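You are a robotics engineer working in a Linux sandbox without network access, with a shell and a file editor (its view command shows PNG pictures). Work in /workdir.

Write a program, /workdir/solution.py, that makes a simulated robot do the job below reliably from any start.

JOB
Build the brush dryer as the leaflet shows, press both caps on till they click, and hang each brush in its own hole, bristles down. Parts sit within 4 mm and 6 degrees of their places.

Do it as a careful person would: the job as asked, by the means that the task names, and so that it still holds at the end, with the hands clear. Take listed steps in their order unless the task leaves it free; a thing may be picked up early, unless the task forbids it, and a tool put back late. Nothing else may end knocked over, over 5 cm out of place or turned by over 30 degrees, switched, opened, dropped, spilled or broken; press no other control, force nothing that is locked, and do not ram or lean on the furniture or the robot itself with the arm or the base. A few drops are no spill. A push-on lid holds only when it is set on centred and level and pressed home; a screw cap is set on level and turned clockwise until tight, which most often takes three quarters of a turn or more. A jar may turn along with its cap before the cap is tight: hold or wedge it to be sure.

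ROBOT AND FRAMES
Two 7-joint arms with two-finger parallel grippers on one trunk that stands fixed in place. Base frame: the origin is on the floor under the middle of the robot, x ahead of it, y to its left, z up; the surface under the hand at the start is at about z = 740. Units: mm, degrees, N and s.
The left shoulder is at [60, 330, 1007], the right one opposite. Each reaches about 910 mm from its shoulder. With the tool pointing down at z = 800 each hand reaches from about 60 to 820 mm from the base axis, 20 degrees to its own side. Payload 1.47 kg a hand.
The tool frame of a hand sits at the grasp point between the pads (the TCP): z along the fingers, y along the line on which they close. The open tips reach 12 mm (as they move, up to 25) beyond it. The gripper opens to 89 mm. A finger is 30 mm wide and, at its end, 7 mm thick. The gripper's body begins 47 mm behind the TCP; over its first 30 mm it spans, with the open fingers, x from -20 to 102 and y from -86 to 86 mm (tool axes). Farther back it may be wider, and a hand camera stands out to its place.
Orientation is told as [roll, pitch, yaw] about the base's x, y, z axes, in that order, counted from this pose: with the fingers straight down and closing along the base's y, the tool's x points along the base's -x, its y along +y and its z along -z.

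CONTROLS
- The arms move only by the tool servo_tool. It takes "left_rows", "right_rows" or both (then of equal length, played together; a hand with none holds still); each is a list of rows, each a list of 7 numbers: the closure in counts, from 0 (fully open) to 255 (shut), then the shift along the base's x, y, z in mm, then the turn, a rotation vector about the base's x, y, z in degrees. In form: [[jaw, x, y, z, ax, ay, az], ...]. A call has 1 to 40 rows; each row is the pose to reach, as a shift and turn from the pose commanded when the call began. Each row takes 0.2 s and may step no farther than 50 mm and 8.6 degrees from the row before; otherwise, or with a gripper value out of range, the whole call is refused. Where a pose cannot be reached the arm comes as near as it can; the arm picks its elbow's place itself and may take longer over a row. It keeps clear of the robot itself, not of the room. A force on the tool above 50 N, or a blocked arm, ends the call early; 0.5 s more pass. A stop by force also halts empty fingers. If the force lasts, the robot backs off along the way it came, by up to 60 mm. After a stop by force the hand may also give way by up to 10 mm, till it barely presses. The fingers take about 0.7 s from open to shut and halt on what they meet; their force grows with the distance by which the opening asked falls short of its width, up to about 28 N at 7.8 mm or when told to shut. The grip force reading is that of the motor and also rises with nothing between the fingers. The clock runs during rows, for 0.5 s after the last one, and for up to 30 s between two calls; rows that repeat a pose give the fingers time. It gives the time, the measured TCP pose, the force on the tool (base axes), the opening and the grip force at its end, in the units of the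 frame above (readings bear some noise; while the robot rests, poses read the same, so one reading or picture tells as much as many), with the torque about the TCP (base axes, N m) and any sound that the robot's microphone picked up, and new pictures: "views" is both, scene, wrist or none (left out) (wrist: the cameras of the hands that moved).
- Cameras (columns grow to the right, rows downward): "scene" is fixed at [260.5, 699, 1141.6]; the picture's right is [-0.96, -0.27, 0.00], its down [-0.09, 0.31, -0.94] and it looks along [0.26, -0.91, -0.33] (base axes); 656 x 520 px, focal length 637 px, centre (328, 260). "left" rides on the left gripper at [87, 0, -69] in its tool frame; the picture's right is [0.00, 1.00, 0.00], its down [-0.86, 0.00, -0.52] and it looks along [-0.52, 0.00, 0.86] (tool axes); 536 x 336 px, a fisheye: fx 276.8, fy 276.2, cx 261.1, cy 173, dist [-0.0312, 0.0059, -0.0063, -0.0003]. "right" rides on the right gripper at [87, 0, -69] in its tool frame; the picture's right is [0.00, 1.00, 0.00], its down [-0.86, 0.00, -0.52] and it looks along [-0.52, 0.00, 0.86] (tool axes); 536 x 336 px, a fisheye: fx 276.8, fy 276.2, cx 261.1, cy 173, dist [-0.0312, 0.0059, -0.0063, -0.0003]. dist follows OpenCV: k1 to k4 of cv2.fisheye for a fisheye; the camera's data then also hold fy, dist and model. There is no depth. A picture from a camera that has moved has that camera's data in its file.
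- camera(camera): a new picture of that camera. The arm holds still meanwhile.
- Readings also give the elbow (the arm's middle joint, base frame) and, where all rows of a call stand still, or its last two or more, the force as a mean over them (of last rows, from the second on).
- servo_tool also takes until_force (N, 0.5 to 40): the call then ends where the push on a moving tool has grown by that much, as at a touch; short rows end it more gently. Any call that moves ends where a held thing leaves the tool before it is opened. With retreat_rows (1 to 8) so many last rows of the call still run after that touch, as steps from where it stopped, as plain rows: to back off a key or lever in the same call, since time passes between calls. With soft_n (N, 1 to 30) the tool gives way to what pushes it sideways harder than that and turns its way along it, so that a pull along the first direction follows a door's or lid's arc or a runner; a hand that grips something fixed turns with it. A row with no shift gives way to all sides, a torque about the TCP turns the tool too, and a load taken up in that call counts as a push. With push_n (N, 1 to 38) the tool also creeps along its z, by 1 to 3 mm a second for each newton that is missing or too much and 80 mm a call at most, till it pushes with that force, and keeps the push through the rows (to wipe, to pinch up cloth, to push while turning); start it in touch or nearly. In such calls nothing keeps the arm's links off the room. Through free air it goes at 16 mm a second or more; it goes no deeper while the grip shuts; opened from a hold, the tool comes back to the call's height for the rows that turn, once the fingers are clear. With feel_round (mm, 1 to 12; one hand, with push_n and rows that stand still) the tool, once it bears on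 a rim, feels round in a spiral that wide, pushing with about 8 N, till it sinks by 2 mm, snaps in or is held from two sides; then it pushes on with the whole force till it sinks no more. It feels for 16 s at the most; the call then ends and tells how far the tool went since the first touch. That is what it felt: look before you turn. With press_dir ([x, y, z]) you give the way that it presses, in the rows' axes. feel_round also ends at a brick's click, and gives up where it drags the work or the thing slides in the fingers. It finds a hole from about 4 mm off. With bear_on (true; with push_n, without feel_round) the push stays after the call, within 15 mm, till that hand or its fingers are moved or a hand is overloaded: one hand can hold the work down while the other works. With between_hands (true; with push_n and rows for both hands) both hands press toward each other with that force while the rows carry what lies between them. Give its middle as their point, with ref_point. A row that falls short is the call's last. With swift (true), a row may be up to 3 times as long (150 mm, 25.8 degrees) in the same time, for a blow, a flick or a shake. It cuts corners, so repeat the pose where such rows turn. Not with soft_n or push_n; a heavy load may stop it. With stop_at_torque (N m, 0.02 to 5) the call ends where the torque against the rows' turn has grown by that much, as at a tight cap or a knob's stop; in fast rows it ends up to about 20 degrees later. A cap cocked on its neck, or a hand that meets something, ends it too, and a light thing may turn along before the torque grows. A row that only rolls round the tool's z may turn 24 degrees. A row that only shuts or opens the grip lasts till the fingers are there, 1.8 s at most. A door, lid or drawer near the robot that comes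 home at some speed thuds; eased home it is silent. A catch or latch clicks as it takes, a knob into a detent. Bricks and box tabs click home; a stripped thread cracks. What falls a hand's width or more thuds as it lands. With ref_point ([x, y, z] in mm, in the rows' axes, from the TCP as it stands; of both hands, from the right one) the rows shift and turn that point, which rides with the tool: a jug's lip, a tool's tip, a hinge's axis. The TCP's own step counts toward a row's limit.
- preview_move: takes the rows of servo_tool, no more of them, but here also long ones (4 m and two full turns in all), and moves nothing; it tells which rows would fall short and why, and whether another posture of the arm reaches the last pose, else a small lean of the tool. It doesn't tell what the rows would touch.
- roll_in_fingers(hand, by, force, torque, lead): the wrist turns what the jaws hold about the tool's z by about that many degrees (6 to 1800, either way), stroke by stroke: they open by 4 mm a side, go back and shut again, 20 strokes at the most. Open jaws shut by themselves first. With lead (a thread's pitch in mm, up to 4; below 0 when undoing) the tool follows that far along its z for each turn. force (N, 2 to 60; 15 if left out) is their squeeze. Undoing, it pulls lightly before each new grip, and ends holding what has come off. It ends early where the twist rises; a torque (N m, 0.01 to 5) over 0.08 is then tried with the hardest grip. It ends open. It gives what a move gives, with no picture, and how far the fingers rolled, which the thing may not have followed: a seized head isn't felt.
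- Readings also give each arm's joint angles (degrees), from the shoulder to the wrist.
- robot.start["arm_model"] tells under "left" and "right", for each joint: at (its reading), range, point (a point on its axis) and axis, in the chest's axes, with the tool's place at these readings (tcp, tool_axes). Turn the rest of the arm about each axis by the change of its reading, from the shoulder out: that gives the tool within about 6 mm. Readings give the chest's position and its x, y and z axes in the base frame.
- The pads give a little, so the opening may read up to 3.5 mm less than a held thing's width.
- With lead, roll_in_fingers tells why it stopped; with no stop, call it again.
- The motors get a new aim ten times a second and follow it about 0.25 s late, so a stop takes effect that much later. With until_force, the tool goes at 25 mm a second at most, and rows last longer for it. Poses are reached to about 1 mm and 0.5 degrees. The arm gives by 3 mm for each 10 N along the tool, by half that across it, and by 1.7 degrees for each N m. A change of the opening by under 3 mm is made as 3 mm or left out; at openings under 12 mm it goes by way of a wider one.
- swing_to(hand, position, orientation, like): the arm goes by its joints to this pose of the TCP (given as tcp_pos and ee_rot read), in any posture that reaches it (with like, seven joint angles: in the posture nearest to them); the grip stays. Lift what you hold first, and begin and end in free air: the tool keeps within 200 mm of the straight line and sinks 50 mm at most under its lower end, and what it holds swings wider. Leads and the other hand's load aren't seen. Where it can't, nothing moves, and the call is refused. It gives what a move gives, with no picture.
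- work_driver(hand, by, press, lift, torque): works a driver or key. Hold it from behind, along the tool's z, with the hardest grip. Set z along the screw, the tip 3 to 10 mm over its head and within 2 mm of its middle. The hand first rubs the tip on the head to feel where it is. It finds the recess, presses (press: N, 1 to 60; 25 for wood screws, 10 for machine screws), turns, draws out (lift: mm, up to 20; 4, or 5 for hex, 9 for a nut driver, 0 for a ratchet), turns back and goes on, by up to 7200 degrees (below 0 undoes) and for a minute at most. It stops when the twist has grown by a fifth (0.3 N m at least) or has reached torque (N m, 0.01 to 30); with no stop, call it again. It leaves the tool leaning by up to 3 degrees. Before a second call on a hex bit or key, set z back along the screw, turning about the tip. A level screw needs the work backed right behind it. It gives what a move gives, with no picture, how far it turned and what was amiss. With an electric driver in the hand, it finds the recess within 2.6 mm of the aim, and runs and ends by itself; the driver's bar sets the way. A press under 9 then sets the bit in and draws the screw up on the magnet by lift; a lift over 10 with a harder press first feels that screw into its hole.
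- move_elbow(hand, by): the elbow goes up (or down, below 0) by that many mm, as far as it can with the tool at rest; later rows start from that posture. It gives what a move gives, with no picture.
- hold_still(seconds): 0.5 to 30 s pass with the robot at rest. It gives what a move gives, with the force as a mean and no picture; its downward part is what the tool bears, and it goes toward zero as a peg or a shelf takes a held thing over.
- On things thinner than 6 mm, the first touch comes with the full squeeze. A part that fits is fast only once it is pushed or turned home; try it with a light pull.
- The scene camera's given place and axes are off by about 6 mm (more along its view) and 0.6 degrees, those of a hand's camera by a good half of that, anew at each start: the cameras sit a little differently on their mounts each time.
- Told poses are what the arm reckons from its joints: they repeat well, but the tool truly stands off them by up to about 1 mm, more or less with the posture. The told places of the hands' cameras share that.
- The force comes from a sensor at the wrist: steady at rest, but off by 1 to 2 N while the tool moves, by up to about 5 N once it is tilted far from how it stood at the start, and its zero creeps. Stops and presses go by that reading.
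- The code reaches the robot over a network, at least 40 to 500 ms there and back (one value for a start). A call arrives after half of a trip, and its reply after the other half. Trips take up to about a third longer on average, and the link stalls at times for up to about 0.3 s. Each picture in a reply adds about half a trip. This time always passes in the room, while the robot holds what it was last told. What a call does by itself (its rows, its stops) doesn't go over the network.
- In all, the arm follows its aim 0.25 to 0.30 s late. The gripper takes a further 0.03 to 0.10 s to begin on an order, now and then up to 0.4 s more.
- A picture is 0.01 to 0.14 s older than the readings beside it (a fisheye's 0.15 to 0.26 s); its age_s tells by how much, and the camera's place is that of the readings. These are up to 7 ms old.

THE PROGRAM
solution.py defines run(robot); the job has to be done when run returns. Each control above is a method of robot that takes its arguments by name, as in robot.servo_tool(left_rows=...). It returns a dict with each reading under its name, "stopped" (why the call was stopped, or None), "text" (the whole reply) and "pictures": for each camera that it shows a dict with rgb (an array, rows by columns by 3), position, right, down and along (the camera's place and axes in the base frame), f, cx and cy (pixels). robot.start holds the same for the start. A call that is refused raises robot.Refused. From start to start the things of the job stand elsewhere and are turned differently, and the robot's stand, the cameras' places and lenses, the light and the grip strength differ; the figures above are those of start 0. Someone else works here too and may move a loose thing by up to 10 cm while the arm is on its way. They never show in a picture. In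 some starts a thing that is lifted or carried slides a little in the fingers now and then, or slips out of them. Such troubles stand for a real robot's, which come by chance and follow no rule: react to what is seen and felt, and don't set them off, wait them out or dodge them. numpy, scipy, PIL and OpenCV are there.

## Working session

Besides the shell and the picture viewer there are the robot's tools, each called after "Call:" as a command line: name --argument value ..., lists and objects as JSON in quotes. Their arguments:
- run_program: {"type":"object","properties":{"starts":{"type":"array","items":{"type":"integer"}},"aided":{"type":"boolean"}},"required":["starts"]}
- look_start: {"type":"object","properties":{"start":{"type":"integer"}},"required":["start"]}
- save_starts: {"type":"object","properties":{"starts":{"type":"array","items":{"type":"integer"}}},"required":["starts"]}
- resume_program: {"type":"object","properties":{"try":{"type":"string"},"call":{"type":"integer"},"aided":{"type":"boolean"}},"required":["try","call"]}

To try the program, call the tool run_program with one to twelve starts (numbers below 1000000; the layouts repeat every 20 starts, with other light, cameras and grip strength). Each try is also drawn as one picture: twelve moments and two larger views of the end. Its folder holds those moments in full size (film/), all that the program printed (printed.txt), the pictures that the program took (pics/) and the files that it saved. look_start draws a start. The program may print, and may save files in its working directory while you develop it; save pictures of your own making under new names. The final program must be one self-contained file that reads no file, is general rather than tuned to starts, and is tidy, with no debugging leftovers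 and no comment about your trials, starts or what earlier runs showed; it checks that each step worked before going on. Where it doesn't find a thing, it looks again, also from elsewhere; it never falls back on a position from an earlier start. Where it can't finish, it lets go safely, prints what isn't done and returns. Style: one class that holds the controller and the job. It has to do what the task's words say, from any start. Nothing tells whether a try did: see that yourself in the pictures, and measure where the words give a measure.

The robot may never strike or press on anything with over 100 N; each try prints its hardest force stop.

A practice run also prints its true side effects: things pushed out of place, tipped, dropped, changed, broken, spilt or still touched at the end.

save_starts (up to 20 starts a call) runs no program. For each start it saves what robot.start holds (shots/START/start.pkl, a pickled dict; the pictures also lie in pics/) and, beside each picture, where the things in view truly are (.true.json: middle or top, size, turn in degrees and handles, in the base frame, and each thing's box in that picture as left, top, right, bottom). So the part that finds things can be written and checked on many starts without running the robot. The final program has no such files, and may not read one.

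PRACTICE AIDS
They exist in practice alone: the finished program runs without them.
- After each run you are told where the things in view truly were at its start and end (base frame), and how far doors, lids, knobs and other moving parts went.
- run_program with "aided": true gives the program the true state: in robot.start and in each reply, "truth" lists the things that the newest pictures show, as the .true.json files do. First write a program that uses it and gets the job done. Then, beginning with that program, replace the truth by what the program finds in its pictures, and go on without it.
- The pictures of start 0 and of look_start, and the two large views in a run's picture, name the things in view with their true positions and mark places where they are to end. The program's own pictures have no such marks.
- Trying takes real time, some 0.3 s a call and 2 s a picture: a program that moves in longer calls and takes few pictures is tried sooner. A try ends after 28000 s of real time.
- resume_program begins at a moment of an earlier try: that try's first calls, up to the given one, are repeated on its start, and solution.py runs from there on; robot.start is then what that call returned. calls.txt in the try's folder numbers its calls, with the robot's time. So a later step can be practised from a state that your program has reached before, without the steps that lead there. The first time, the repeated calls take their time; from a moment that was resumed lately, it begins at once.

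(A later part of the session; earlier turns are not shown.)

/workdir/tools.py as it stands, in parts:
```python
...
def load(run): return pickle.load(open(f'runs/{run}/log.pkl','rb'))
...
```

```bash
cd /workdir && cat p_plan.py p_vision.py
```

```text
    # ------------------------------------------------------------------ room to move

    @staticmethod
    def finger_blocks(gap):
        """The blocks that make up the two fingers, in the tool frame."""
        tip = np.interp(gap, (30, 44, 67, 89), (25, 23.7, 19.3, 12))
        blocks = [((-13, 15), (0, 7), (0, -13)), ((-14, 16), (0, 13), (-13, -40)),
                  ((-17, 17), (0, 22), (-36, -75)), ((-8, 8), (22, 50), (-55, -85))]
        return [(x, side * (vec(*y) + gap / 2), vec(*z) + tip) for x, y, z in blocks for side in (1, -1)]

    def hand_points(self, gap):
        """Points all over a hand, in the tool frame: fingers, body, side box, camera and wrist."""
        body = [((-24, 34), (-54, 54), (-47, -75)), ((-60, 0), (-35, 35), (-75, -125)),
                ((30, 115), (-20, 20), (-54, -105))]
        return np.vstack([*(filled(block, 7) for block in self.finger_blocks(gap)), *(filled(b, 15) for b in body),
                          lathe((42, -90), (46, -105), *product((25, 50), range(-120, -270, -15)))])

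    def room(self, hand, points, without=None):
        """How far these points of a hand stay from each thing about; below 0 where they reach into it."""
        other_hand = (self.rest(OTHER[hand]), ((-60, 115), (-90, 90), (-400, 25)), 0)
        distances = []
        for (point, axes), block, rounding in self.clutter(without) + [other_hand]:
            low, high = np.sort(block).T[..., None]
            beyond = np.abs(axes.T @ (points - point).T - (low + high) / 2) - (high - low) / 2 + rounding
            distances.append(np.min(np.sqrt((beyond.clip(0) ** 2).sum(0)) + beyond.max(0).clip(max=0)) - rounding)
        return np.array(distances)

    def rest(self, hand):
        return vec(430, self.board[0][1] + 330 * SIDE[hand], 1100), aim(0)

    def go(self, hand, pose, gap=None):
        """Takes a hand to a pose by the lowest way that is clear. The other hand makes room first."""
        if self.active == OTHER[hand]:
            self.go(self.active, self.rest(self.active))
        self.active = hand
        start = self.goal[hand]
        points = self.hand_points(self.gap(hand))
        if self.held:
            points = np.vstack([points, place(invert(self.held.grip), filled(self.held.part.block, 8))])
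        for height in range(int(min(start[0][2], pose[0][2])), 1120, 20):
            up, over = ((point + UP * max(height - point[2], 0), axes) for point, axes in (start, pose))
            way = [(point, start[1]) for point in np.linspace(start[0], up[0], 4)] \
                + [step for step, _ in self.swings(hand, up[0], over, 25, 5)]
            clouds = [place(step, points) for step in way]
            ends = place(start, points), place(pose, points)
            if all(self.room(hand, cloud).min() >= min(20, *(0.3 * norm(cloud - end).max() - 3 for end in ends))
                   for cloud in clouds):
                break
        else:
            up, over = ((point + UP * max(1120 - point[2], 0), axes) for point, axes in (start, pose))
        if up[0][2] > start[0][2]:
            self.move(hand, *up, step=30)
        self.travel(hand, over)
        if over[0][2] > pose[0][2] or gap is not None and abs(gap - self.gap(hand)) > 3:
            self.move(hand, *pose, step=25, gap=gap)

    def hands_for(self, point):
        """Both hands, first the one on whose side the point lies."""
        return sorted(SIDE, key=lambda hand: -SIDE[hand] * (point[1] - 0.9 * self.board[0][1]))

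    def choose(self, hand, part, poses, gap):
        """Picks the handiest of these tool poses. Gives its cost and its index, or None if none will do."""
        points, ranking = self.hand_points(gap), []
        for index, pose in enumerate(poses):
            level = is_level(pose[1])
            usual = aim(4 * SIDE[hand], LEVEL) if level else aim(-SIDE[hand])
            awkward = norm(turn_vector(pose[1] @ usual.T))
            if not level or awkward < 30:
                room = self.room(hand, place(pose, points), without=part)
                if room.min() > 0.5:
                    ranking.append((np.sum((6 - room).clip(0) ** 2) + awkward * (awkward / 10 if level else 0.2), index))
        return next((choice for choice in sorted(ranking)[:20] if all(
            self.posture(hand, *backed(poses[choice[1]], by)) is not None for by in (0, STAND_OFF))), None)

    def plan(self, part):
        """Chooses the hand, its pose on the part (the grip), and how the part is to be turned in its seat."""
        for hand in self.hands_for((part.pose[0] + self.seat(part)[0]) / 2):
            best = np.inf, None, None
            for handicap, tilt, height, depth in part.grasps:
                grips = [backed((UP * height, aim(spin, tilt)), depth) for spin in part.spins]
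                taking = handicap < best[0] and self.choose(
                    hand, part, [compose(part.pose, grip) for grip in grips], part.width + TAKING_PLAY)
                leaving = taking and handicap + taking[0] < best[0] and self.choose(
                    hand, part, [compose(self.seat(part, angle, part.home - 2), grips[taking[1]])
                                 for angle in part.turns], part.width + LEAVING_PLAY)
                if leaving and handicap + taking[0] + leaving[0] < best[0]:
                    best = handicap + taking[0] + leaving[0], grips[taking[1]], part.turns[leaving[1]]
            if best[1]:
                return hand, *best[1:]
        raise RuntimeError("no hand can take it as it lies")

    # ------------------------------------------------------------------ pictures

    def view_of(self, camera, picture):
        """A picture as linear light, with its camera's told pose and the pixels that show the room."""
        left, _, right = np.linalg.svd(np.array([picture["right"], picture["down"], picture["along"]], float).T)
        light = cv2.GaussianBlur((picture["rgb"] / np.float32(255)) ** 2.2, (0, 0), 0.7)
        view = SimpleNamespace(camera=camera, lens=picture, told=(vec(*picture["position"]), left @ right),
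                               light=light, clear=np.ones(light.shape[:2], np.uint8))
        if camera in SIDE:
            view.told = place(self.pose(camera), CAMERA_ON_HAND), view.told[1]
            rows, columns = np.indices(view.clear.shape)
            view.clear[np.hypot(rows - picture["cy"], columns - picture["cx"]) > 1.02 * picture["f"]] = 0
            for finger in self.finger_blocks(self.gap(camera)):
                seen = self.pixels(view, place(self.pose(camera), lattice(*finger)))
                cv2.fillConvexPoly(view.clear, cv2.convexHull(np.int32(seen.round())), 0)
        view.clear = cv2.erode(view.clear, np.ones((5, 5)), borderValue=0)
        view.light /= np.percentile(view.light[view.clear > 0, 1], 85)
        return view

    def look(self, camera):
        self.call("hold_still", seconds=0.5)
        return self.view_of(camera, self.call("camera", camera=camera)["pictures"][camera])

    def eye(self, view):
        return nudge(view.told, self.mount[view.camera], view.told[1], np.zeros(3))

    def pixels(self, view, points):
        x, y, z = np.moveaxis(place(invert(self.eye(view)), points), -1, 0)
        lens, off_axis = view.lens, np.hypot(x, y) + 1e-9
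        if "dist" in lens:
            angle = np.minimum(np.arctan2(off_axis, z), 1.4)
            scale = angle * np.polyval([*lens["dist"][::-1], 1], angle ** 2) / off_axis
        else:
            scale = 1 / np.maximum(z, 1)
        return np.stack([lens["cx"] + lens["f"] * scale * x, lens["cy"] + lens.get("fy", lens["f"]) * scale * y], -1)

    @staticmethod
    def sample(view, pixels):
        """The light at a table of pixels, and whether each of them shows the room."""
        pixels = pixels.astype(np.float32)
        return (cv2.remap(view.light, pixels, None, cv2.INTER_CUBIC).clip(0),
                cv2.remap(view.clear, pixels, None, cv2.INTER_NEAREST) > 0)

    @staticmethod
    def tint(light):
        red, green, blue = np.moveaxis(np.log(light ** (1 / 2.2) + 0.04), -1, 0)
        return np.stack([red - green, blue - green, (red + green + blue) / 3], -1)

    def looks_like(self, light, material, leeway=0.0):
        """Tells for each of these colours whether no other material is nearer in tint by more than `leeway`."""
        tint = self.tint(light)
        distance = {name: norm((tint - typical) * (1, 1, 0.2)) for name, typical in TINTS.items()}
        return distance[material] <= np.min(list(distance.values()), 0) + leeway

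    def outline(self, view, shape, pose):
        """Points on a piece's outline as this view has it: in the thing's frame, as pixels, outward normals."""
        rays = shape.points - place(invert(pose), self.eye(view)[0])
        ahead = unit(unit(rays).mean(0))
        across = unit(np.cross(ahead, np.eye(3)[np.abs(ahead).argmin()]))
        flat = np.c_[rays @ across, rays @ np.cross(ahead, across)] / (rays @ ahead)[:, None]
        order = cv2.convexHull(np.float32(1000 * flat), returnPoints=False).ravel()
        order = np.r_[order, order[0]]
        corners = shape.points[order]
        length = np.r_[0, np.cumsum(norm(np.diff(unit(rays[order]), axis=0)))] * view.lens["f"]
        stops = np.linspace(0, length[-1], int(np.clip(length[-1] / 3, 12, 200)), endpoint=False) + 0.5
        points, onward = (np.stack([np.interp(at, length, values) for values in corners.T], -1)
                          for at in (stops, stops + 0.1))
        pixels = self.pixels(view, place(pose, points))
        return points, pixels, unit(self.pixels(view, place(pose, onward)) - pixels)[:, ::-1] * (1, -1)

    def edges(self, view, shape, pose, reach):
        """Seeks a piece's edge within `reach` pixels of its outline. Also counts the outline's points in sight."""
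        points, pixels, normals = self.outline(view, shape, pose)
        steps = np.arange(-reach - 3, reach + 3.1, 0.5)
        lines = pixels[:, None] + steps[:, None] * normals[:, None]
        aside = normals[:, None, ::-1] * (1, -1)
        light, clear = self.sample(view, lines)
        light = (light + self.sample(view, lines + aside)[0] + self.sample(view, lines - aside)[0]) / 3
        inner, outer = light[:, :-10], light[:, 10:]
        fall = norm(light[:, 4:-6] - light[:, 6:-4])
        good = clear[:, 5:-5] & (fall > 0.03 * light[:, 5:-5].max(-1) + 0.003)
        if shape.hole:
            good &= self.looks_like(outer, shape.material, 0.15) & (light[:, 4:-6] < light[:, 6:-4])[..., 0]
        elif shape.material:
            good &= self.looks_like(inner, shape.material, 0.15) & ~self.looks_like(outer, shape.material)
        before, peak, after = fall[:, :-2], fall[:, 1:-1], fall[:, 2:]
        merit = peak * (good[:, 1:-1] & (peak >= before) & (peak >= after)) / (1 + (steps[6:-6] / reach) ** 2)
        best = np.arange(len(points)), merit.argmax(1)
        offset = steps[6:-6][best[1]] + (before - after)[best] / np.minimum(4 * (before + after - 2 * peak)[best], -1e-9)
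        in_sight = clear[:, len(steps) // 2]
        found = in_sight & (merit[best] > 0)
        return SimpleNamespace(view=view, points=points[found], normals=normals[found], in_sight=in_sight.sum(),
                               pixels=(pixels + offset[:, None] * normals)[found])

    def fit(self, views, pieces, guess, slack, frame=np.eye(3), reach=8, calibrate=None):
        """Moves a model onto its edges in the views. Gives the pose and the share of its outline that matches.

        `slack` tells how far the guess may be off: three shifts and three turns in the axes `frame`.
        With `calibrate`, the mount of that camera is fitted along with the pose.
        """
        pivot = np.vstack([shape.points for shape in pieces]).mean(0)
        spread = np.r_[slack, [5, 5, 8, 0.7, 0.7, 0.7] if calibrate else []]

        def posed(change):
            if calibrate:
                self.mount[calibrate] = change[6:] * spread[6:]
            return nudge(guess, change[:6] * spread[:6], frame, pivot)

        def misses(change):
            pose = posed(change)
            return np.concatenate([((self.pixels(view, place(pose, points)) - pixels) * normals).sum(1)
                                   for view, points, pixels, normals in marks])

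        change = np.zeros(len(spread))
        for width in (reach, reach, max(reach // 2, 2), 3, 2):
            found = [[self.edges(view, shape, posed(change), width) for shape in pieces] for view in views]
            marks = [(view, *(np.vstack([getattr(edge, name) for edge in edges])
                              for name in ("points", "pixels", "normals"))) for view, edges in zip(views, found)]
            for _ in range(4):
                miss = misses(change)
                slopes = np.stack([misses(change + 1e-3 * step) - miss for step in np.eye(len(change))], 1) / 1e-3
                weighted = slopes.T / (1 + (miss / (width / 4)) ** 2) / (1 + len(miss) / 60)
                change -= np.linalg.solve(weighted @ slopes + np.eye(len(change)), weighted @ miss + change)
        in_sight = sum(edge.in_sight for edges in found for edge in edges)
        return posed(change), (np.abs(misses(change)) < 1.2).sum() / max(in_sight, 20)
```

```bash
cd /workdir && cat p_find.py p_job.py p_tail.py
```

```text
    # ------------------------------------------------------------------ finding things

    def view_from(self, hand, point, axes):
        """A picture from this pose, or from as little above it as leaves room."""
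        points = self.hand_points(LOOKING_GAP)
        while point[2] < 1100 and self.room(hand, place((point, axes), points)).min() < 20:
            point = point + 10 * UP
        self.go(hand, (point, axes), LOOKING_GAP)
        return self.look(hand)

    def views_from(self, stations):
        """Pictures from those of these stations (hand, point, tool axes) that can be reached."""
        views = []
        for station in stations:
            with suppress(RuntimeError):
                views.append(self.view_from(*station))
        if not views:
            raise RuntimeError("no camera can get there")
        return views

    def survey(self, ahead=0):
        return self.views_from((hand, place(self.board, vec(x + ahead, y * side, z)), aim(heading * side, tilt))
                               for hand, side in SIDE.items() for x, y, z, heading, tilt in SURVEY)

    def rough_board(self, views):
        """The board's pose from the largest green patch on the table, or None."""
        points = lattice(np.arange(100, 1000, 4), np.arange(-700, 700, 4), (TABLE_HEIGHT + BOARD_THICKNESS,))
        points = points.reshape(225, 350, 3)
        green, seen = np.zeros((2, *points.shape[:2]))
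        for view in views:
            light, clear = self.sample(view, self.pixels(view, points))
            tint = self.tint(cv2.blur(light, (3, 3)))
            if clear.any():
                tint -= np.median(tint[clear & (tint[..., 2] >= np.percentile(tint[clear, 2], 70))], 0)
                green += clear & (tint[..., 0] < -0.08) & (tint[..., 1] < 0.04) & (tint[..., 2] > -1.2)
                seen += clear
        mask = cv2.morphologyEx(np.uint8(green > 0.4 * seen), cv2.MORPH_OPEN, np.ones((3, 3)))
        _, labels, stats, _ = cv2.connectedComponentsWithStats(cv2.dilate(mask, np.ones((5, 5))))
        if len(stats) < 2:
            return None
        patch = points[(labels == 1 + stats[1:, cv2.CC_STAT_AREA].argmax()) & (mask > 0)]
        middle, size, angle = cv2.minAreaRect(np.float32(patch[:, :2]))
        if np.abs(np.sort(size) / 2 - BOARD_HALF).max() > 50:
            return None
        return vec(*middle, patch[0, 2]), turn("z", wrap(angle + 90 * (size[0] > size[1]), 180))

    def fit_board(self, views, calibrate=False):
        """Measures the board in a survey, and carries along all that is on it. Tells whether that worked.

        With `calibrate`, which needs the kit as it comes, it also finds how the cameras sit on the hands.
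        """
        x, y = BOARD_HALF
        marks = [piece(lattice((-x, x), (-y, y), (0, -BOARD_THICKNESS)), "board")]
        guess, poses = self.rough_board(views) or self.board, []
        for hand in SIDE:
            own = [view for view in views if view.camera == hand]
            if not own:
                return False
            pose, share = self.fit(own, marks, guess, (20, 20, 0.1, 0.01, 0.01, 5), reach=24)
            if calibrate:
                kit = [shape for part in (self.foot, self.rail)
                       for shape in moved(part.pieces, compose(invert(self.board), part.pose))]
                pose, share = self.fit(own, marks + kit, pose, (5, 5, 1, 0.01, 0.01, 2), reach=6, calibrate=hand)
            if share < 0.4:
                return False
            poses.append(pose)
        board = (poses[0][0] + poses[1][0]) / 2, turn("z", np.mean([turn_vector(axes)[2] for _, axes in poses]))
        for part in (self.foot, *self.parts):
            part.pose = part.pose and compose(board, compose(invert(self.board), part.pose))
        self.board = board
        return True

    def spots(self, part, views):
        """Places where a loose part may lie, the likeliest first, each with the way it stretches."""
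        grid = lattice(np.arange(-230, 150 if part in self.caps else 180, 2), np.arange(-490, 490, 2), (0,))
        grid = grid.reshape(-1, 490, 3)
        points = self.ground(grid) + UP * (16 if part in self.caps else 10)
        across, down = np.mgrid[-9:10, -9:10] * 2
        radius, sector = np.hypot(across, down), np.floor(np.arctan2(down, across) / np.pi * 4) % 8
        total, seen = np.zeros((2, *grid.shape[:2]))
        for view in views:
            rest = SimpleNamespace(**{**vars(view), "clear": view.clear.copy()})
            for pose, block, _ in self.clutter(without=part):
                if np.ptp(block[0]) < 200 and (part in self.caps or pose is not self.board):
                    corners = self.pixels(view, place(pose, filled(np.sort(block) + (-4, 4), 40)))
                    cv2.fillConvexPoly(rest.clear, cv2.convexHull(np.int32(corners.round())), 0)
            light, clear = self.sample(rest, self.pixels(view, points))
            if part in self.caps:
                shine = np.log(light.min(-1) + 0.02)
                disc, *ring = (cv2.filter2D(shine, -1, zone / zone.sum()) for zone in [radius < 7]
                               + [(radius > 11) & (radius < 17) & (sector == k) for k in range(8)])
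                likeness = (disc - np.sort(ring, 0)[-2]).clip(-0.05, 0.3) * self.looks_like(light, "white", 0.1)
            else:
                likeness = self.looks_like(light, part.material) - 0.5
            weight = clear * (300 / norm(points - self.eye(view)[0])) ** 3
            total, seen = total + weight * likeness, seen + weight
        likeness = total / (seen + 0.2)
        count, labels = cv2.connectedComponents(np.uint8(likeness > 0.03))
        spots = []
        for label in range(1, count):
            patch, weights = grid[labels == label], likeness[labels == label]
            middle = np.average(patch, 0, weights)
            way = np.linalg.svd(patch - middle, full_matrices=False)[2][0]
            expected = 0 if part in self.caps else np.ptp(part.pieces[0].points, axis=0).max() * part.width
            merit = -abs(np.log(4 * len(patch) / expected)) if expected else weights.max()
            spots.append((merit, self.ground(middle), self.board[1] @ way))
        return [spot[1:] for spot in sorted(spots, key=lambda spot: -spot[0]) if spot[0] > -1.6]

    def stances(self, part, spot, way):
        """The poses in which a part can rest at a spot, stretching this way."""
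        points = part.pieces[0].points
        middle = (points.min(0) + points.max(0)) / 2
        if part in self.caps:
            turns = [np.eye(3), turn("x", 180)] + [along(turn("z", angle)[0]) for angle in range(0, 360, 30)]
        elif part is self.rail:
            turns = [np.c_[np.cross(end, UP), end, UP] for end in (way, -way)]
        else:
            turns = [along(way), along(-way)] + [np.eye(3)] * (part in self.posts)
        return [(spot - axes @ middle - UP * ((points - middle) @ axes[2]).min(), axes) for axes in turns]

    def shading(self, views, pose):
        """How well the light on a cap in this pose agrees with the views: up is bright, its hole dark."""
        barrel = lathe((9.5, 3), (9.5, 7), (9.5, 11), (9.5, 14))
        top, rim, hole = lathe((2, 17), (4, 17), (6, 17)), lathe((6.8, 0)), lathe((1, 0), (2.5, 0))
        points = place(pose, np.vstack([barrel, top, rim, hole]))
        normals = np.vstack([unit(barrel * (1, 1, 0)), 0 * top + UP, 0 * rim - UP, 0 * hole - UP]) @ pose[1].T
        shade = 0.6 * normals[:, 2].clip(0) - (np.arange(len(points)) >= len(points) - len(hole))
        expected, actual = [], []
        for view in views:
            light, clear = self.sample(view, self.pixels(view, points)[None])
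            facing = clear[0] & ((unit(self.eye(view)[0] - points) * normals).sum(1) > 0.2)
            if facing.any():
                shine = np.log(light[0, facing].mean(-1) + 0.02)
                expected.extend(shade[facing] - shade[facing].mean())
                actual.extend(shine - shine.mean())
        return np.dot(expected, actual) / (norm(vec(*expected)) * np.hypot(norm(vec(*actual)), 0.7) + 1e-9)

    def match(self, part, views, guess, slack, reach=8):
        """Fits a part that is not in the hand. Gives its pose and how sure that is, up to 1."""
        pieces = part.pieces
        if part in self.posts and guess[1][2, 2] > 0.9:
            pieces = [piece(np.maximum(pieces[0].points, (-8, -8, part.entry)), part.material)]
        pose, share = self.fit(views, pieces, guess, slack, reach=reach)
        return pose, share * self.shading(views, pose) if part in self.caps else share

    def examine(self, part, guesses):
        """Looks at a place from three sides. Tells whether the part is there, near one of these poses."""
        middle = place(guesses[0], part.pieces[0].points).mean(0)
        hand, over = self.hands_for(middle)[0], middle + UP * (STAND_OFF if part in self.caps else 120)
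        views = self.views_from([(hand, over - vec(60, 0, 0), aim(90)), (hand, over - vec(60, 0, 0), aim(-90)),
                                 (hand, over, aim(0))])
        slack, reach = ((4, 4, 0.5, 0.2, 0.2, 15), 6) if part in self.caps else (ANYHOW, 16)
        pose, sure = max((self.match(part, views, guess, slack, reach) for guess in guesses), key=lambda fit: fit[1])
        part.pose = pose if sure > (0.45 if part in self.caps else 0.35) else None
        return part.pose is not None

    def find(self, part):
        """Finds how a part lies: where it was last seen, or else anywhere on the table."""
        if part.pose:
            guesses = [part.pose]
            if part in self.caps:
                guesses += self.stances(part, self.ground(place(invert(self.board), place(part.pose, 8.5 * UP))), None)
            if self.examine(part, guesses):
                return
        for ahead in (0, 80):
            views = self.survey(ahead)
            self.fit_board(views)
            if any(self.examine(part, self.stances(part, *spot)) for spot in self.spots(part, views)[:3]):
                return
        raise RuntimeError("it is nowhere to be seen")

    def find_kit(self):
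        """Finds the board, how the cameras sit, and where the two caps are."""
        views = [self.view_of(camera, picture) for camera, picture in self.robot.start["pictures"].items()]
        self.board = self.rough_board(views)
        for x, (hand, side) in product((380, 500), SIDE.items()):
            if not self.board:
                self.travel(hand, (vec(x, 200 * side, 1100), aim(0, 20)))
                views.append(self.look(hand))
                self.board = self.rough_board(views)
        if not self.board:
            raise RuntimeError("the work board is nowhere to be seen")
        self.lay_out_kit()
        for hand in SIDE:
            self.travel(hand, self.rest(hand))
        for ahead in (0, 40):
            views = self.survey(ahead)
            if self.fit_board(views, calibrate=True):
                spots = [spot for spot, _ in self.spots(self.caps[0], views)[:2]]
                for cap, spot in zip(self.caps, sorted(spots, key=lambda spot: -spot[1])):
                    cap.pose = upright(*spot)
                return
        raise RuntimeError("the work board could not be measured")

    # ------------------------------------------------------------------ handling a part

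    def holds(self, hand, part):
        return -4 < self.gap(hand) - part.width < 3

    def measure_base(self, hand, part):
        """Measures what the part goes into, with the hand that will bring it."""
        for tilt in (20, 35, 50) if part in self.brushes else (0, 20, 35):
            with suppress(RuntimeError):
                view = self.view_from(hand, *backed((self.seat(part, raised=part.entry)[0], aim(0, tilt)), 85))
                pose, share = self.fit([view], part.marks, part.base.pose, (4, 4, 0.3, 0.1, 0.1, 0.5))
                if share > 0.4:
                    part.base.pose = pose
                    return
        self.fit_board(self.survey())
        raise RuntimeError(f"the {part.base.name} is not as expected")

    def measure_grip(self, hand):
        """Sees how the part sits in the fingers, in which it may have slid."""
        view, tool = self.look(hand), self.pose(hand)
        if not self.holds(hand, self.held.part):
            raise RuntimeError("it slipped out of the fingers")
        slack = (5, 0.5, 5, 0.5, 1.5, 0.5) if is_level(tool[1]) else (0.7, 0.5, 4, 0.2, 0.4, 0.3)
        pose, share = self.fit([view], self.held.part.pieces, compose(tool, invert(self.held.grip)), slack, tool[1], 16)
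        if share > 0.3:
            self.held.grip = compose(invert(pose), tool)

    def take(self, hand, part, grip):
        """Has a last look at the part, grips it and lifts it."""
        self.go(hand, backed(compose(part.pose, grip)), LOOKING_GAP)
        pose, sure = self.match(part, [self.look(hand)], part.pose, AT_REST)
        if sure < 0.3:
            raise RuntimeError("it is not where it was")
        part.pose, lift = pose, 15 + (part.entry if self.sits(part) else 25)
        self.move(hand, *backed(compose(pose, grip), 50), gap=part.width + TAKING_PLAY, hold=1)
        if self.move(hand, *compose(pose, grip), step=5, until_force=6):
            raise RuntimeError("the fingers met something")
        self.move(hand, gap=0, hold=3)
        if not self.holds(hand, part):
            raise RuntimeError("the fingers missed it")
        self.held, part.pose = SimpleNamespace(part=part, grip=grip, origin=pose), None
        self.shift(hand, UP * lift, step=15)

    def lower(self, hand, target, by):
        """Lowers the held part till it bears on something. Gives its height over the target pose."""
        self.shift(hand, -UP * by, step=3, until_force=self.held.part.force)
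        return (compose(self.pose(hand), invert(self.held.grip))[0] - target[0])[2]

    def insert(self, hand, part, seat):
        """Brings the held part over its seat and lowers it in. Where it meets the rim, it tries a little aside."""
        def above(clearance):
            point, axes = compose(seat, self.held.grip)
            return point + UP * (part.entry + clearance), axes

        if is_level(above(20)[1]):
            self.go(hand, backed(above(20)))
            self.move(hand, *above(20), step=20)
        else:
            self.go(hand, above(20))
        asides = sorted(lattice(*[np.arange(-2, 3) * 1.2] * 2, (0,)), key=norm)
        for count, aside in enumerate(asides[:21]):
            if count % 5 == 0:
                self.measure_grip(hand)
            point, axes = above(6)
            self.move(hand, point + aside, axes, step=10)
            if self.lower(hand, seat, part.entry + 16) < part.home:
                return
            self.move(hand, point + aside, step=10)
        raise RuntimeError("it does not go in")

    def release(self, hand):
        """Takes the load off the held part, opens just enough, and draws back."""
        self.shift(hand, 1.2 * UP, hold=1)
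        part = self.held.part
        part.pose, self.held = compose(self.pose(hand), invert(self.held.grip)), None
        self.move(hand, gap=self.gap(hand) + LEAVING_PLAY, hold=2)
        self.move(hand, *backed(self.goal[hand]), step=12)

    def let_go(self):
        """After a trouble: sets down what is still held, where it was taken, and frees the hand."""
        hand = self.active
        if self.held and self.holds(hand, self.held.part):
            with suppress(RuntimeError):
                point, axes = compose(self.held.origin, self.held.grip)
                self.go(hand, (point + 40 * UP, axes))
            if self.holds(hand, self.held.part):
                with suppress(RuntimeError):
                    self.lower(hand, self.held.origin, self.goal[hand][0][2] - TABLE_HEIGHT)
                with suppress(RuntimeError):
                    self.release(hand)
        elif hand:
            with suppress(RuntimeError):
                self.move(hand, gap=max(self.gap(hand) + LEAVING_PLAY, 30), hold=2)
                if self.room(hand, place(self.goal[hand], self.hand_points(30))).min() < 30:
                    self.move(hand, *backed(self.goal[hand], 50), step=12)
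        self.held = None

    def press(self, cap):
        """Pushes a cap home with the shut fingertips, harder by steps till it clicks."""
        poses = [(cap.pose[0] + UP * (17 + 25 + 12), aim(heading)) for heading in cap.turns]
        for hand in self.hands_for(cap.pose[0]):
            choice = self.choose(hand, cap, [backed(pose, -12) for pose in poses], 0)
            if choice:
                break
        else:
            raise RuntimeError("there is no room to press it")
        pose = poses[choice[1]]
        self.go(hand, backed(pose, 15), gap=0)
        self.move(hand, *pose, step=10, hold=2)
        if not self.shift(hand, -25 * UP, step=2, until_force=4):
            raise RuntimeError("the fingers did not meet it")
        for force in (15, 23, 31, 38, 38):
            if not self.clicked:
                self.move(hand, hold=7, push_n=force)
        self.move(hand, *backed(pose, 50), step=30)
        self.make_good(hand)
        if not self.clicked:
            raise RuntimeError("it did not click")

    # ------------------------------------------------------------------ the job

    def confirm(self, part):
        """Looks whether the part from which the hand has just drawn back is in its seat."""
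        self.move(self.active, gap=LOOKING_GAP)
        pose, sure = self.match(part, [self.look(self.active)], part.pose, IN_SEAT)
        if sure > 0.3:
            part.pose = pose
        if sure <= 0.3 or not self.sits(part):
            raise RuntimeError("it is not seen in its seat")

    def attach(self, part, unsure=False):
        """Gets one part into its seat, from wherever it is. Tells whether that worked."""
        self.clicked = False
        for attempt in range(ATTEMPTS):
            try:
                if attempt or unsure:
                    self.find(part)
                if not self.sits(part):
                    hand, grip, angle = self.plan(part)
                    self.measure_base(hand, part)
                    self.take(hand, part, grip)
                    self.clicked = False
                    self.insert(hand, part, self.seat(part, angle))
                    self.release(hand)
                    self.confirm(part)
                if part in self.caps and not self.clicked:
                    self.press(part)
                    self.confirm(part)
                return True
            except RuntimeError as trouble:
                print(f"{part.name}: {trouble}")
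                self.let_go()
        return False

    def build(self):
        for part in self.parts:
            part.done = self.attach(part, unsure=part in self.caps)
            if not part.done and part not in self.brushes:
                return

    def run(self):
        try:
            self.find_kit()
            self.build()
        except RuntimeError as trouble:
            print(trouble)
        if self.active:
            with suppress(RuntimeError):
                self.go(self.active, self.rest(self.active), FULL_GAP)
        left = [part.name for part in self.parts if not part.done] if self.parts else ["the whole dryer"]
        print("Not done: " + ", ".join(left) if left else "The dryer is built and all brushes hang in it.")


def run(robot):
    BrushDryer(robot).run()
```

```bash
cd /workdir && cat dev.py x1.py vv.py rat.py; ls runs | tail -30; df -h . | tail -1
```

```text
import pickle, traceback, inspect, time
np.set_printoptions(linewidth=200,suppress=True,precision=1)
class Dev(BrushDryer):
    def __init__(s,robot):
        s.log=[]; s.f=open('full.txt','w'); s.n=0; s.part=None; s.truth=None; s.pk={}
        super().__init__(robot)
    def dbg(s,*a): print(f'[{s.n} {s.reading["time"]}]',*a,file=s.f,flush=True)
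    def say(s,*a): print(*a); s.dbg(*a)
    def call(s,c,**k):
        r=super().call(c,**k); s.n+=1
        ex=[l for l in r.get('text','').split('\n') if l and not l.startswith(('time','left_','right_','chest','left joints','right joints')) and 'as much as was asked' not in l]
        if ex and c!='camera': s.dbg('     >>',' | '.join(ex)[:300])
        if c=='camera':
            st=[f.function for f in inspect.stack()[1:8] if f.function not in('look','view_from','views_from','call','<genexpr>')]
            s.truth=r.get('truth')
            s.log.append(dict(tag=st[0],part=s.part and s.part.name,cam=k['camera'],pic=r['pictures'][k['camera']],n=s.n,read={k:v for k,v in s.reading.items() if k not in('pictures','arm_model','truth')},truth=s.truth,
                state=dict(board=s.board,mount={c:m.copy() for c,m in s.mount.items()},foot=s.foot.pose if s.parts else None,poses=[p.pose for p in s.parts],grip=s.held and s.held.grip)))
        return r
    def err(s,part,pose):
        key={'post':'square post','cap':'post cap','rail':'brush rail','foot':'dryer foot'}.get(part.name.split()[-1],part.name.split()[0])
        c=[t for t in s.truth or [] if key in t['name']]
        if not c: return '-'
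        mid=place(pose,vec(0,0,13) if part is s.foot else np.mean(part.block,1)); t=min(c,key=lambda t:norm(vec(*t['centre'])-mid))
        return f"{mid-vec(*t['centre'])} tilt {t['tilt']}"
    def fit(s,*a,**k):
        r=super().fit(*a,**k); s.share=round(float(r[1]),2); s.last=r[0]; return r
    def match(s,part,views,guess,*a):
        r=super().match(part,views,guess,*a)
        if len(views)==1: s.dbg('match',part.name,round(float(r[1]),2),'moved',r[0][0]-guess[0],'err',s.err(part,r[0]),'in seat',compose(invert(s.seat(part)),r[0])[0] if r[0][0][2]>750 and norm(r[0][0]-s.seat(part)[0])<30 else '')
        s.ms=getattr(s,'ms',[])+[round(float(r[1]),2)]
        return r
    def examine(s,part,g):
        s.ms=[]; r=super().examine(part,g); s.dbg('examine',part.name,r,s.ms,r and (part.pose[0]-s.board[0],part.pose[1][:,2],s.err(part,part.pose))); return r
    def fit_board(s,v,**k):
        r=super().fit_board(v,**k); s.dbg('board',r,s.share,s.board[0],turn_vector(s.board[1]),s.mount); return r
    def measure_base(s,h,p):
        o=p.base.pose[0]; super().measure_base(h,p); s.dbg('base',p.name,h,s.share,'moved',p.base.pose[0]-o,'err',s.err(p.base,p.base.pose),'rel',p.base.pose[0]-s.board[0],turn_vector(p.base.pose[1]))
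    def measure_grip(s,h):
        o=invert(s.held.grip); super().measure_grip(h); n=invert(s.held.grip); p=s.held.part; g=UP*o[1].T.dot(-o[0])[2]
        s.dbg('grip',p.name,s.share,'slid',place(n,g)-place(o,g),'turn',turn_vector(n[1]@o[1].T),'err',s.err(p,compose(s.pose(h),n)))
    def lower(s,h,t,by):
        r=super().lower(h,t,by); s.dbg('lower',round(r,1),'F',s.reading[h+'_contact_force'],'off goal',s.pose(h)[0]-s.goal[h][0]); s.pk[s.held.part.name]=s.pk.get(s.held.part.name,0)+1; return r
    def plan(s,p):
        r=super().plan(p); s.dbg('plan',p.name,r[0],r[1][0],r[2]); return r
    def attach(s,p,**k):
        s.part=p; s.dbg('=====',p.name); return super().attach(p,**k)
    def let_go(s):
        s.dbg('TROUBLE',traceback.format_exc().splitlines()[-1]); super().let_go()
def run(robot):
    s=globals().get('Exp',Dev)(robot)
    try: s.run()
    except Exception: s.say(traceback.format_exc()[-900:])
    finally:
        print('t',s.reading['time'],'calls',s.n,'pecks',{k:v for k,v in s.pk.items() if v>1}); pickle.dump(s.log,open('log.pkl','wb'))
class Exp(Dev):
    def snap(s,cam,tag):
        s.call('camera',camera=cam); s.log[-1]['tag']=tag; return s.truth
    def measure_grip(s,h):
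        super().measure_grip(h)
        if s.part in s.brushes: s.snap('scene','before')
    def release(s,hand):
        if s.part not in s.brushes: return super().release(hand)
        s.shift(hand,1.2*UP,hold=1); s.call('hold_still',seconds=.5); s.snap(hand,'inserted'); s.snap('scene','held'); s.dbg('off goal',s.pose(hand)[0]-s.goal[hand][0])
        part=s.held.part
        part.pose,s.held=compose(s.pose(hand),invert(s.held.grip)),None
        s.move(hand,gap=s.gap(hand)+LEAVING_PLAY,hold=2)
        s.move(hand,*backed(s.goal[hand]),step=12); s.watch(part.name)
    def watch(s,tag):
        o=[]
        for k in range(2):
            s.call('hold_still',seconds=.5); o.append([(t['yaw'],t['tilt']) for t in s.snap('scene','after') if t['centre'][2]>840 and 'leaf' not in t['name']])
        if o[0]!=o[1]: s.say('RATTLE',tag); return True
    def build(s):
        super().build()
        for k in range(6):
            if not s.watch('end%d'%k): break
            s.call('hold_still',seconds=20)
from tools import *
import glob,time,sys
exec(''.join(open(f).read() for f in ('p_head.py','p_util.py','p_motion.py','p_kit.py','p_plan.py','p_vision.py','p_find.py','p_job.py')))
np.set_printoptions(linewidth=200,suppress=True,precision=1)
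def state(e):
    s=BrushDryer.__new__(BrushDryer); st=e['state']; s.mount={c:m.copy() for c,m in st['mount'].items()}; s.board=st['board']; s.lay_out_kit(); s.foot.pose=st['foot']
    for p,q in zip(s.parts,st['poses']): p.pose=q
    s.part=next((p for p in s.parts if p.name==e['part']),None); return s
def V(s,e):
    s.reading=e['read']; v=s.view_of(e['cam'],e['pic']); v.e=e
    if e['cam'] in SIDE: v.tool=s.pose(e['cam'])
    return v
def draw(s,v,pieces,pose,k=3,box=None,reach=3):
    im=bgr(v.e).copy(); im[v.clear==0]=im[v.clear==0]*.7+np.array([60,0,0]); im=cv2.resize(im,None,fx=k,fy=k,interpolation=cv2.INTER_CUBIC); A=[]
    for p in pieces:
        _,u,n=s.outline(v,p,pose); A.append(u)
        for q in u: cv2.circle(im,tuple(np.int32(((q+.5)*k-.5).round()).tolist()),1,(0,0,255),-1)
        for q in s.edges(v,p,pose,reach).pixels: cv2.circle(im,tuple(np.int32(((q+.5)*k-.5).round()).tolist()),1,(0,255,0),-1)
    if box:
        A=np.vstack(A).clip(0,v.clear.shape[::-1]); c=(A.min(0)+A.max(0))/2*k; return cv2.getRectSubPix(im,box,tuple(c.tolist()))
    return im
def T(e,name,p=None):
    c=[t for t in e['truth'] if name in t['name']]
    return (min(c,key=lambda t:norm(vec(*t['centre'])-p)) if p is not None else c[0]) if c else None
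def runs(pat): return sorted(r[5:] for r in glob.glob('runs/'+pat))
import sys,glob
from tools import load
for r in sys.argv[1:]:
    L=load(r); print(r)
    for e in L:
        if e['part'] and 'brush' in e['part'] and e['truth']:
            o=[f"{t['name'][:3]} {t['centre'][0]:.0f},{t['centre'][1]:.0f} y{t['yaw']:.0f} t{t['tilt']}" for t in e['truth'] if t['centre'][2]>840 and t['name'][:3] in('bru','pin','tea','red','pur')]
            print(e['n'],e['part'][:3],e['tag'][:9],*o,sep=' | ')
018_start27
019_start25
020_start25
021_start20
021_start21
021_start23
021_start24
021_start26
021_start27
021_start28
021_start29
021_start30
021_start33
021_start37
021_start38
022_start20
023_start0
023_start2
024_start1
024_start10
024_start11
024_start13
024_start18
024_start3
024_start4
024_start5
024_start6
024_start7
024_start8
024_start9
/dev/vda        252G  4.8G   77G   6% /
```

View /workdir/start0/pics/000_scene.png

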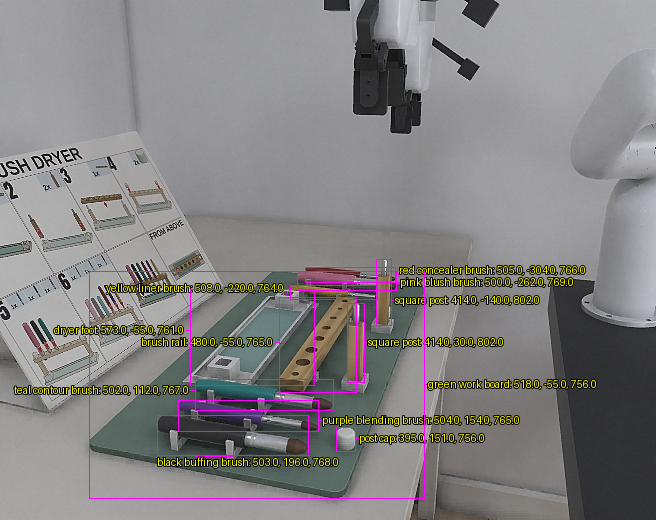

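```bash
cd /workdir && ls runs/024_start7 runs/024_start7/film | head -40; grep -n "pink" runs/024_start7/full.txt | head -30; cat tools.py
```

```text
runs/024_start7:
calls.txt
film
film.png
full.txt
log.pkl
pics
printed.txt
solution.py

runs/024_start7/film:
00_0s.png
01_71s.png
02_191s.png
03_348s.png
04_463s.png
05_527s.png
06_616s.png
07_676s.png
08_728s.png
09_774s.png
10_809s.png
11_821s.png
44:[231 313.0] ===== pink brush
45:[231 313.0] plan pink brush right [-12.9   1.1  43.3] 0
46:[235 317.6] base pink brush right 0.84 moved [-0.8  0.2  0. ] err [-0.4  0.6  0.6] tilt 0 rel [54.9  0.2 90.6] [-0.1 -0.1  0.6]
47:[240 324.4] match pink brush 0.88 moved [ 0.5 -0.4 -0.1] err [ 0.5  0.1 -0.1] tilt 90 in seat 
51:[274 371.9] examine pink brush True [0.82] (array([ -31.4, -208.9,   20.3]), array([1., 0., 0.]), '[ 0.2  0.7 -0.7] tilt 90')
52:[274 371.9] plan pink brush right [-12.8   2.3  43.3] 5
53:[278 377.1] base pink brush right 0.74 moved [0.5 0.  0. ] err [0.1 0.7 0.6] tilt 0 rel [55.4  0.2 90.6] [-0.1 -0.1  0.5]
54:[283 383.9] match pink brush 0.93 moved [-0.2 -0.3  0. ] err [ 0.1  0.4 -0.6] tilt 90 in seat 
58:[317 430.0] examine pink brush True [0.85] (array([ -31.9, -208.9,   19.8]), array([1., 0., 0.]), '[ 0.8  0.6 -1.1] tilt 90')
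59:[317 430.0] plan pink brush right [-15.9   1.4  43.4] 0
60:[321 434.5] base pink brush right 0.82 moved [-0.5  0.1 -0. ] err [-0.5  0.8  0.6] tilt 0 rel [54.8  0.3 90.6] [-0.1 -0.1  0.5]
61:[326 440.5] match pink brush 0.9 moved [-0.1 -0.5  0.1] err [ 0.7  0.1 -1. ] tilt 90 in seat 
65:[360 486.8] examine pink brush True [0.84] (array([ -32.3, -207.7,   20.6]), array([1., 0., 0.]), '[ 0.3  1.  -0.4] tilt 90')
66:[360 486.8] plan pink brush right [-12.9   1.1  43.3] 0
67:[364 491.8] base pink brush right 0.77 moved [ 0.5 -0.1  0. ] err [0.  0.6 0.6] tilt 0 rel [55.3  0.1 90.6] [-0.1 -0.1  0.5]
68:[369 497.9] match pink brush 0.89 moved [ 0.2 -0.3  0. ] err [ 0.6  0.7 -0.4] tilt 90 in seat 
import cv2, numpy as np, pickle, json
def grid(ims, cols, scale=1.0):
    ims=[cv2.resize(i,None,fx=scale,fy=scale,interpolation=cv2.INTER_CUBIC if scale>1 else cv2.INTER_AREA) for i in ims]
    h=max(i.shape[0] for i in ims); w=max(i.shape[1] for i in ims)
    rows=(len(ims)+cols-1)//cols
    o=np.zeros((rows*h,cols*w,3),np.uint8)
    for k,i in enumerate(ims):
        o[k//cols*h:k//cols*h+i.shape[0],k%cols*w:k%cols*w+i.shape[1]]=i
    return o
def truth(s):
    d={}
    for c in ('left','right','scene'):
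        for t in json.load(open(f'shots/{s}/pics/000_{c}.true.json'))['things']:
            d[(t['name'],tuple(t['centre']))]=t
    return list(d.values())
def load(run): return pickle.load(open(f'runs/{run}/log.pkl','rb'))
def bgr(e): return np.ascontiguousarray(e['pic']['rgb'][:,:,::-1])
from scipy.spatial.transform import Rotation as Rot
class Cam:
    def __init__(s,pic,corr=None):
        s.pic=pic; s.c=np.array(pic['position'],float)
        M=np.array([pic['right'],pic['down'],pic['along']],float).T
        u,_,vt=np.linalg.svd(M); s.R=u@vt
        if corr is not None:
            s.c=s.c+s.R@corr[:3]; s.R=s.R@Rot.from_rotvec(corr[3:],degrees=True).as_matrix()
        s.fish='dist' in pic
    def proj(s,P):
        q=(np.asarray(P,float)-s.c)@s.R; p=s.pic
        if not s.fish: return np.stack([p['cx']+p['f']*q[...,0]/q[...,2],p['cy']+p['f']*q[...,1]/q[...,2]],-1)
        r=np.hypot(q[...,0],q[...,1])+1e-9; t=np.arctan2(r,q[...,2]); k=p['dist']; t2=t*t
        d=t*(1+t2*(k[0]+t2*(k[1]+t2*(k[2]+t2*k[3]))))/r
        return np.stack([p['cx']+p['f']*d*q[...,0],p['cy']+p['fy']*d*q[...,1]],-1)
    def ray(s,uv):
        uv=np.asarray(uv,float); p=s.pic
        a=(uv[...,0]-p['cx'])/p['f']; b=(uv[...,1]-p['cy'])/p.get('fy',p['f'])
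        if not s.fish: v=np.stack([a,b,np.ones_like(a)],-1); v/=np.linalg.norm(v,axis=-1,keepdims=True); return v@s.R.T
        d=np.hypot(a,b)+1e-12; t=d.copy(); k=p['dist']
        for _ in range(12):
            t2=t*t; t=d/(1+t2*(k[0]+t2*(k[1]+t2*(k[2]+t2*k[3]))))
        return np.stack([np.sin(t)*a/d,np.sin(t)*b/d,np.cos(t)],-1)@s.R.T
    def hit(s,uv,z):
        v=s.ray(uv); return s.c+v*((z-s.c[2])/v[...,2])[...,None]
def plane(cam,o,eu,ev,ur,vr,k=4,ticks=10):
    u=np.arange(ur[0],ur[1],1/k); v=np.arange(vr[0],vr[1],1/k)
    P=np.array(o,float)+u[None,:,None]*np.array(eu,float)+v[:,None,None]*np.array(ev,float)
    m=cam.proj(P).astype(np.float32)
    im=cv2.remap(np.ascontiguousarray(cam.pic['rgb'][:,:,::-1]),m[...,0],m[...,1],cv2.INTER_CUBIC)
    if ticks:
        o2=im.copy()
        for a in np.arange(np.ceil(ur[0]/ticks)*ticks,ur[1],ticks):
            x=int(round((a-ur[0])*k)); cv2.line(o2,(x,0),(x,im.shape[0]),(0,255,255),1); cv2.putText(im,str(int(a)),(x+1,10),0,.35,(0,0,255),1)
        for a in np.arange(np.ceil(vr[0]/ticks)*ticks,vr[1],ticks):
            y=int(round((a-vr[0])*k)); cv2.line(o2,(0,y),(im.shape[1],y),(0,255,255),1); cv2.putText(im,str(int(a)),(1,y-1),0,.35,(0,0,255),1)
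        im=cv2.addWeighted(im,.75,o2,.25,0)
    return im
```

```bash
cd /workdir && sed -n 44,52p runs/024_start7/full.txt; sed -n 240,256p runs/024_start7/calls.txt | cut -c1-330; grep -n TROUBLE runs/024_start7/full.txt
```

```text
[231 313.0] ===== pink brush
[231 313.0] plan pink brush right [-12.9   1.1  43.3] 0
[235 317.6] base pink brush right 0.84 moved [-0.8  0.2  0. ] err [-0.4  0.6  0.6] tilt 0 rel [54.9  0.2 90.6] [-0.1 -0.1  0.6]
[240 324.4] match pink brush 0.88 moved [ 0.5 -0.4 -0.1] err [ 0.5  0.1 -0.1] tilt 90 in seat 
[247 336.8] TROUBLE RuntimeError: swing_to was refused: it found no way there; nothing moved
[251 345.9] lower 3.2 F [-0.2, -0.6, -0.1] off goal [ 1.   0.1 -0. ]
[255 348.1] off goal [ 0.5  0.5 -0.5]
[274 371.9] examine pink brush True [0.82] (array([ -31.4, -208.9,   20.3]), array([1., 0., 0.]), '[ 0.2  0.7 -0.7] tilt 90')
[274 371.9] plan pink brush right [-12.8   2.3  43.3] 5
240 324.6 s camera
241 325.9 s servo_tool
242 328.7 s servo_tool
243 330.3 s servo_tool
244 331.6 s servo_tool
245 333.0 s servo_tool
246 335.3 s swing_to
247 336.8 s swing_to
248 338.6 s swing_to
249 340.9 s swing_to
250 342.3 s servo_tool
251 345.9 s servo_tool
252 347.0 s servo_tool
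253 348.1 s hold_still
254 348.2 s camera
255 348.4 s camera
256 350.0 s servo_tool
48:[247 336.8] TROUBLE RuntimeError: swing_to was refused: it found no way there; nothing moved
55:[290 395.7] TROUBLE RuntimeError: swing_to was refused: it found no way there; nothing moved
62:[333 452.7] TROUBLE RuntimeError: swing_to was refused: it found no way there; nothing moved
69:[376 509.5] TROUBLE RuntimeError: swing_to was refused: it found no way there; nothing moved
105:[552 736.9] TROUBLE RuntimeError: no hand can take it as it lies
```

```bash
cd /workdir && cat dry2.py dry.sh; python3 - <<'E'
import pickle
s=pickle.load(open('shots/7/start.pkl','rb'))
for h in('left','right'): print(h,s['arm_model'][h]['range'])
E
```

```text
import pickle,sys,os,time,numpy as np
from tools import truth
exec(open('solution.py').read().split('\nimport pickle')[0])
np.set_printoptions(linewidth=200,suppress=True,precision=1)
class Fake:
    class Refused(Exception): pass
    def __init__(f,st):
        f.start=pickle.load(open(f'shots/{st}/start.pkl','rb')); f.T=truth(st)
        f.k=BrushDryer.__new__(BrushDryer); f.k.robot=f
        f.q={h:vec(*f.start[h+'_joint angles']) for h in SIDE}; f.tr=[]; f.tag='start'; f.gap={h:88.8 for h in SIDE}; f.calls=0; f.pics=0; f.s=None
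    def rep(f,**k):
        f.calls+=1
        r=dict(stopped=None,text='',time=0,pictures={c:None for c in('left','right','scene')}); r.update(k)
        for h in SIDE:
            p,A,P,D=f.k.forward(h,f.q[h]); r[h+'_tcp_pos']=p.tolist(); r[h+'_ee_rot']=roll_pitch_yaw(A); r[h+'_joint angles']=f.q[h].tolist(); r[h+'_finger_gap']=f.gap[h]
        return r
    def note(f,h,dq,kind):
        p,A,P,D=f.k.forward(h,f.q[h]); s=f.s; c=99
        if kind=='swing' and s.parts:
            pts=s.hand_points(f.gap[h])
            if s.held: pts=np.vstack([pts,place(invert(s.held.grip),filled(s.held.part.block,8))])
            c=s.room(h,place((p,A),pts))[:-1].min()
        f.tr.append((h,f.tag,f.q[h].copy(),P[3],p,A,dq,c,bool(s.held)))
    def ik(f,h,q,p,A,n):
        lim=np.array(f.start['arm_model'][h]['range'])
        for _ in range(n):
            r,ra,P,D=f.k.forward(h,q); e=np.r_[p-r,300*np.radians(turn_vector(A@ra.T))]
            if norm(e)<.02: break
            J=np.vstack([np.cross(D,r-P).T,300*D.T]); d=np.degrees(J.T@np.linalg.solve(J@J.T+10*np.eye(6),e)); q=np.clip(q+d*min(1,8/np.abs(d).max()),lim[:,0],lim[:,1])
        return q
    def servo_tool(f,left_rows=None,right_rows=None,**k):
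        h='left' if left_rows else 'right'; p0,A0,_,_=f.k.forward(h,f.q[h]); rows=left_rows or right_rows; s=f.s; stop=None
        f.gap[h]=88.8*(1-rows[-1][0]/255)
        if rows[-1][0]==255 and f.taking: f.gap[h]=f.taking.width
        if k.get('until_force') in(3,4,8): rows=rows[:-3]; stop='as much as was asked'
        last=np.zeros(7)
        for row in rows:
            assert norm((vec(*row)-last)[1:4])<=50 and norm((vec(*row)-last)[4:])<=8.6; last=vec(*row)
            w=vec(*row[4:]); q0=f.q[h]; f.q[h]=f.ik(h,q0,p0+row[1:4],turn(w,norm(w))@A0,8); f.note(h,np.abs(f.q[h]-q0).max(),'row')
        return f.rep(stopped=stop,text='snap' if 'push_n' in k else '')
    def swing_to(f,hand,position,orientation,like):
        h=hand; q=f.ik(h,vec(*like),vec(*position),Rotation.from_euler('xyz',orientation,degrees=True).as_matrix()@FINGERS_DOWN,20); q0=f.q[h]
        for t in (.33,.66,1): f.q[h]=q0+(q-q0)*t; f.note(h,0,'swing')
        return f.rep()
    def hold_still(f,seconds): return f.rep()
class Dry(BrushDryer):
    def view_of(s,c,p): return SimpleNamespace(camera=c)
    def look(s,c): s.robot.pics+=1; s.robot.calls+=2; return SimpleNamespace(camera=c)
    def rough_board(s,v):
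        b=[t for t in s.robot.T if 'board' in t['name']][0]['centre']; return upright(b[0],b[1],748)
    def fit(s,v,p,g,*a,**k): return g,1
    def shading(s,*a): return 1
    def caps_true(s):
        c=[]
        for t in s.robot.T:
            if 'cap' in t['name'] and all(norm(vec(*t['centre'])-vec(*u['centre']))>5 for u in c): c.append(t)
        return c
    def spots(s,part,v): return [(vec(*t['centre'])-8.5*UP,None) for t in s.caps_true()]
    def match(s,part,v,g,*a):
        if part in s.caps and g[0][2]<800:
            t=min(s.caps_true(),key=lambda t:norm(vec(*t['centre'])-g[0])); A=np.eye(3)
            if t['tilt']>45: A=along(turn('z',t['yaw']-90)[:,0])
            return (vec(*t['centre'])-8.5*A[:,2],A),1
        return g,1
    def plan(s,part):
        t=time.time(); s.robot.tag=part.name; h,g,a=super().plan(part); P=compose(part.pose,g); Q=compose(s.seat(part,a),g)
        def ht(A): return int(round(np.degrees(np.arctan2(A[0,1],-A[1,1])))),int(round(np.degrees(np.arccos(-A[2,2].clip(-1,1)))))
        s.out.append(f"{part.name[:3]}:{h[0]}{ht(P[1])}{ht(Q[1])}{g[0][2]:.0f}/{norm(g[0][:2]):.0f}".replace(' ','')); s.robot.taking=part; return h,g,a
    def press(s,cap): s.robot.taking=None; super().press(cap)
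if __name__=='__main__':
  for st in map(int,sys.argv[1:]):
    t0=time.time(); f=Fake(st); e=Dry(f); f.s=e; f.taking=None; e.out=[]; e.run(); tr=f.tr; by=e.board[0][1]
    R=[t for t in tr if t[0]=='right']; a=min(R,key=lambda t:t[3][1]); c=max(tr,key=lambda t:t[6])
    lim=np.array(f.start['arm_model']['left']['range']); mg=lambda t:np.minimum(t[2]-lim[:,0],lim[:,1]-t[2]); d=min(tr,key=lambda t:mg(t).min()); g=min(tr,key=lambda t:t[7]); z=max([t for t in tr if t[8]],key=lambda t:t[4][2])
    print(st,e.board[0][:2],f'elbow y {a[3][1]-by:.0f} ({a[1]}) dq {c[6]:.0f} ({c[1]}) margin {mg(d).min():.0f} j{mg(d).argmin()+1} ({d[1]}) clear {g[7]:.0f} ({g[1]}) top {z[4][2]:.0f} ({z[1]}) calls {f.calls} pics {f.pics} cpu {time.time()-t0:.0f}'); print('  ',*e.out)
export OMP_NUM_THREADS=1 OPENBLAS_NUM_THREADS=1
python dry2.py $1 > /tmp/a.txt 2>&1 & python dry2.py $2 >/tmp/b.txt 2>&1; wait; cat /tmp/a.txt /tmp/b.txt | grep -v "^The dryer" | sed 's/lef:l(0,0)(0,0)74.0 rig:r(0,0)(0,0)74.0//; s/ brush//g'
left [[-175.0, 175.0], [-116.0, 118.0], [-175.0, 175.0], [-3.0, 181.0], [-175.0, 175.0], [-95.0, 178.0], [-175.0, 175.0]]
right [[-175.0, 175.0], [-116.0, 118.0], [-175.0, 175.0], [-3.0, 181.0], [-175.0, 175.0], [-95.0, 178.0], [-175.0, 175.0]]
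```

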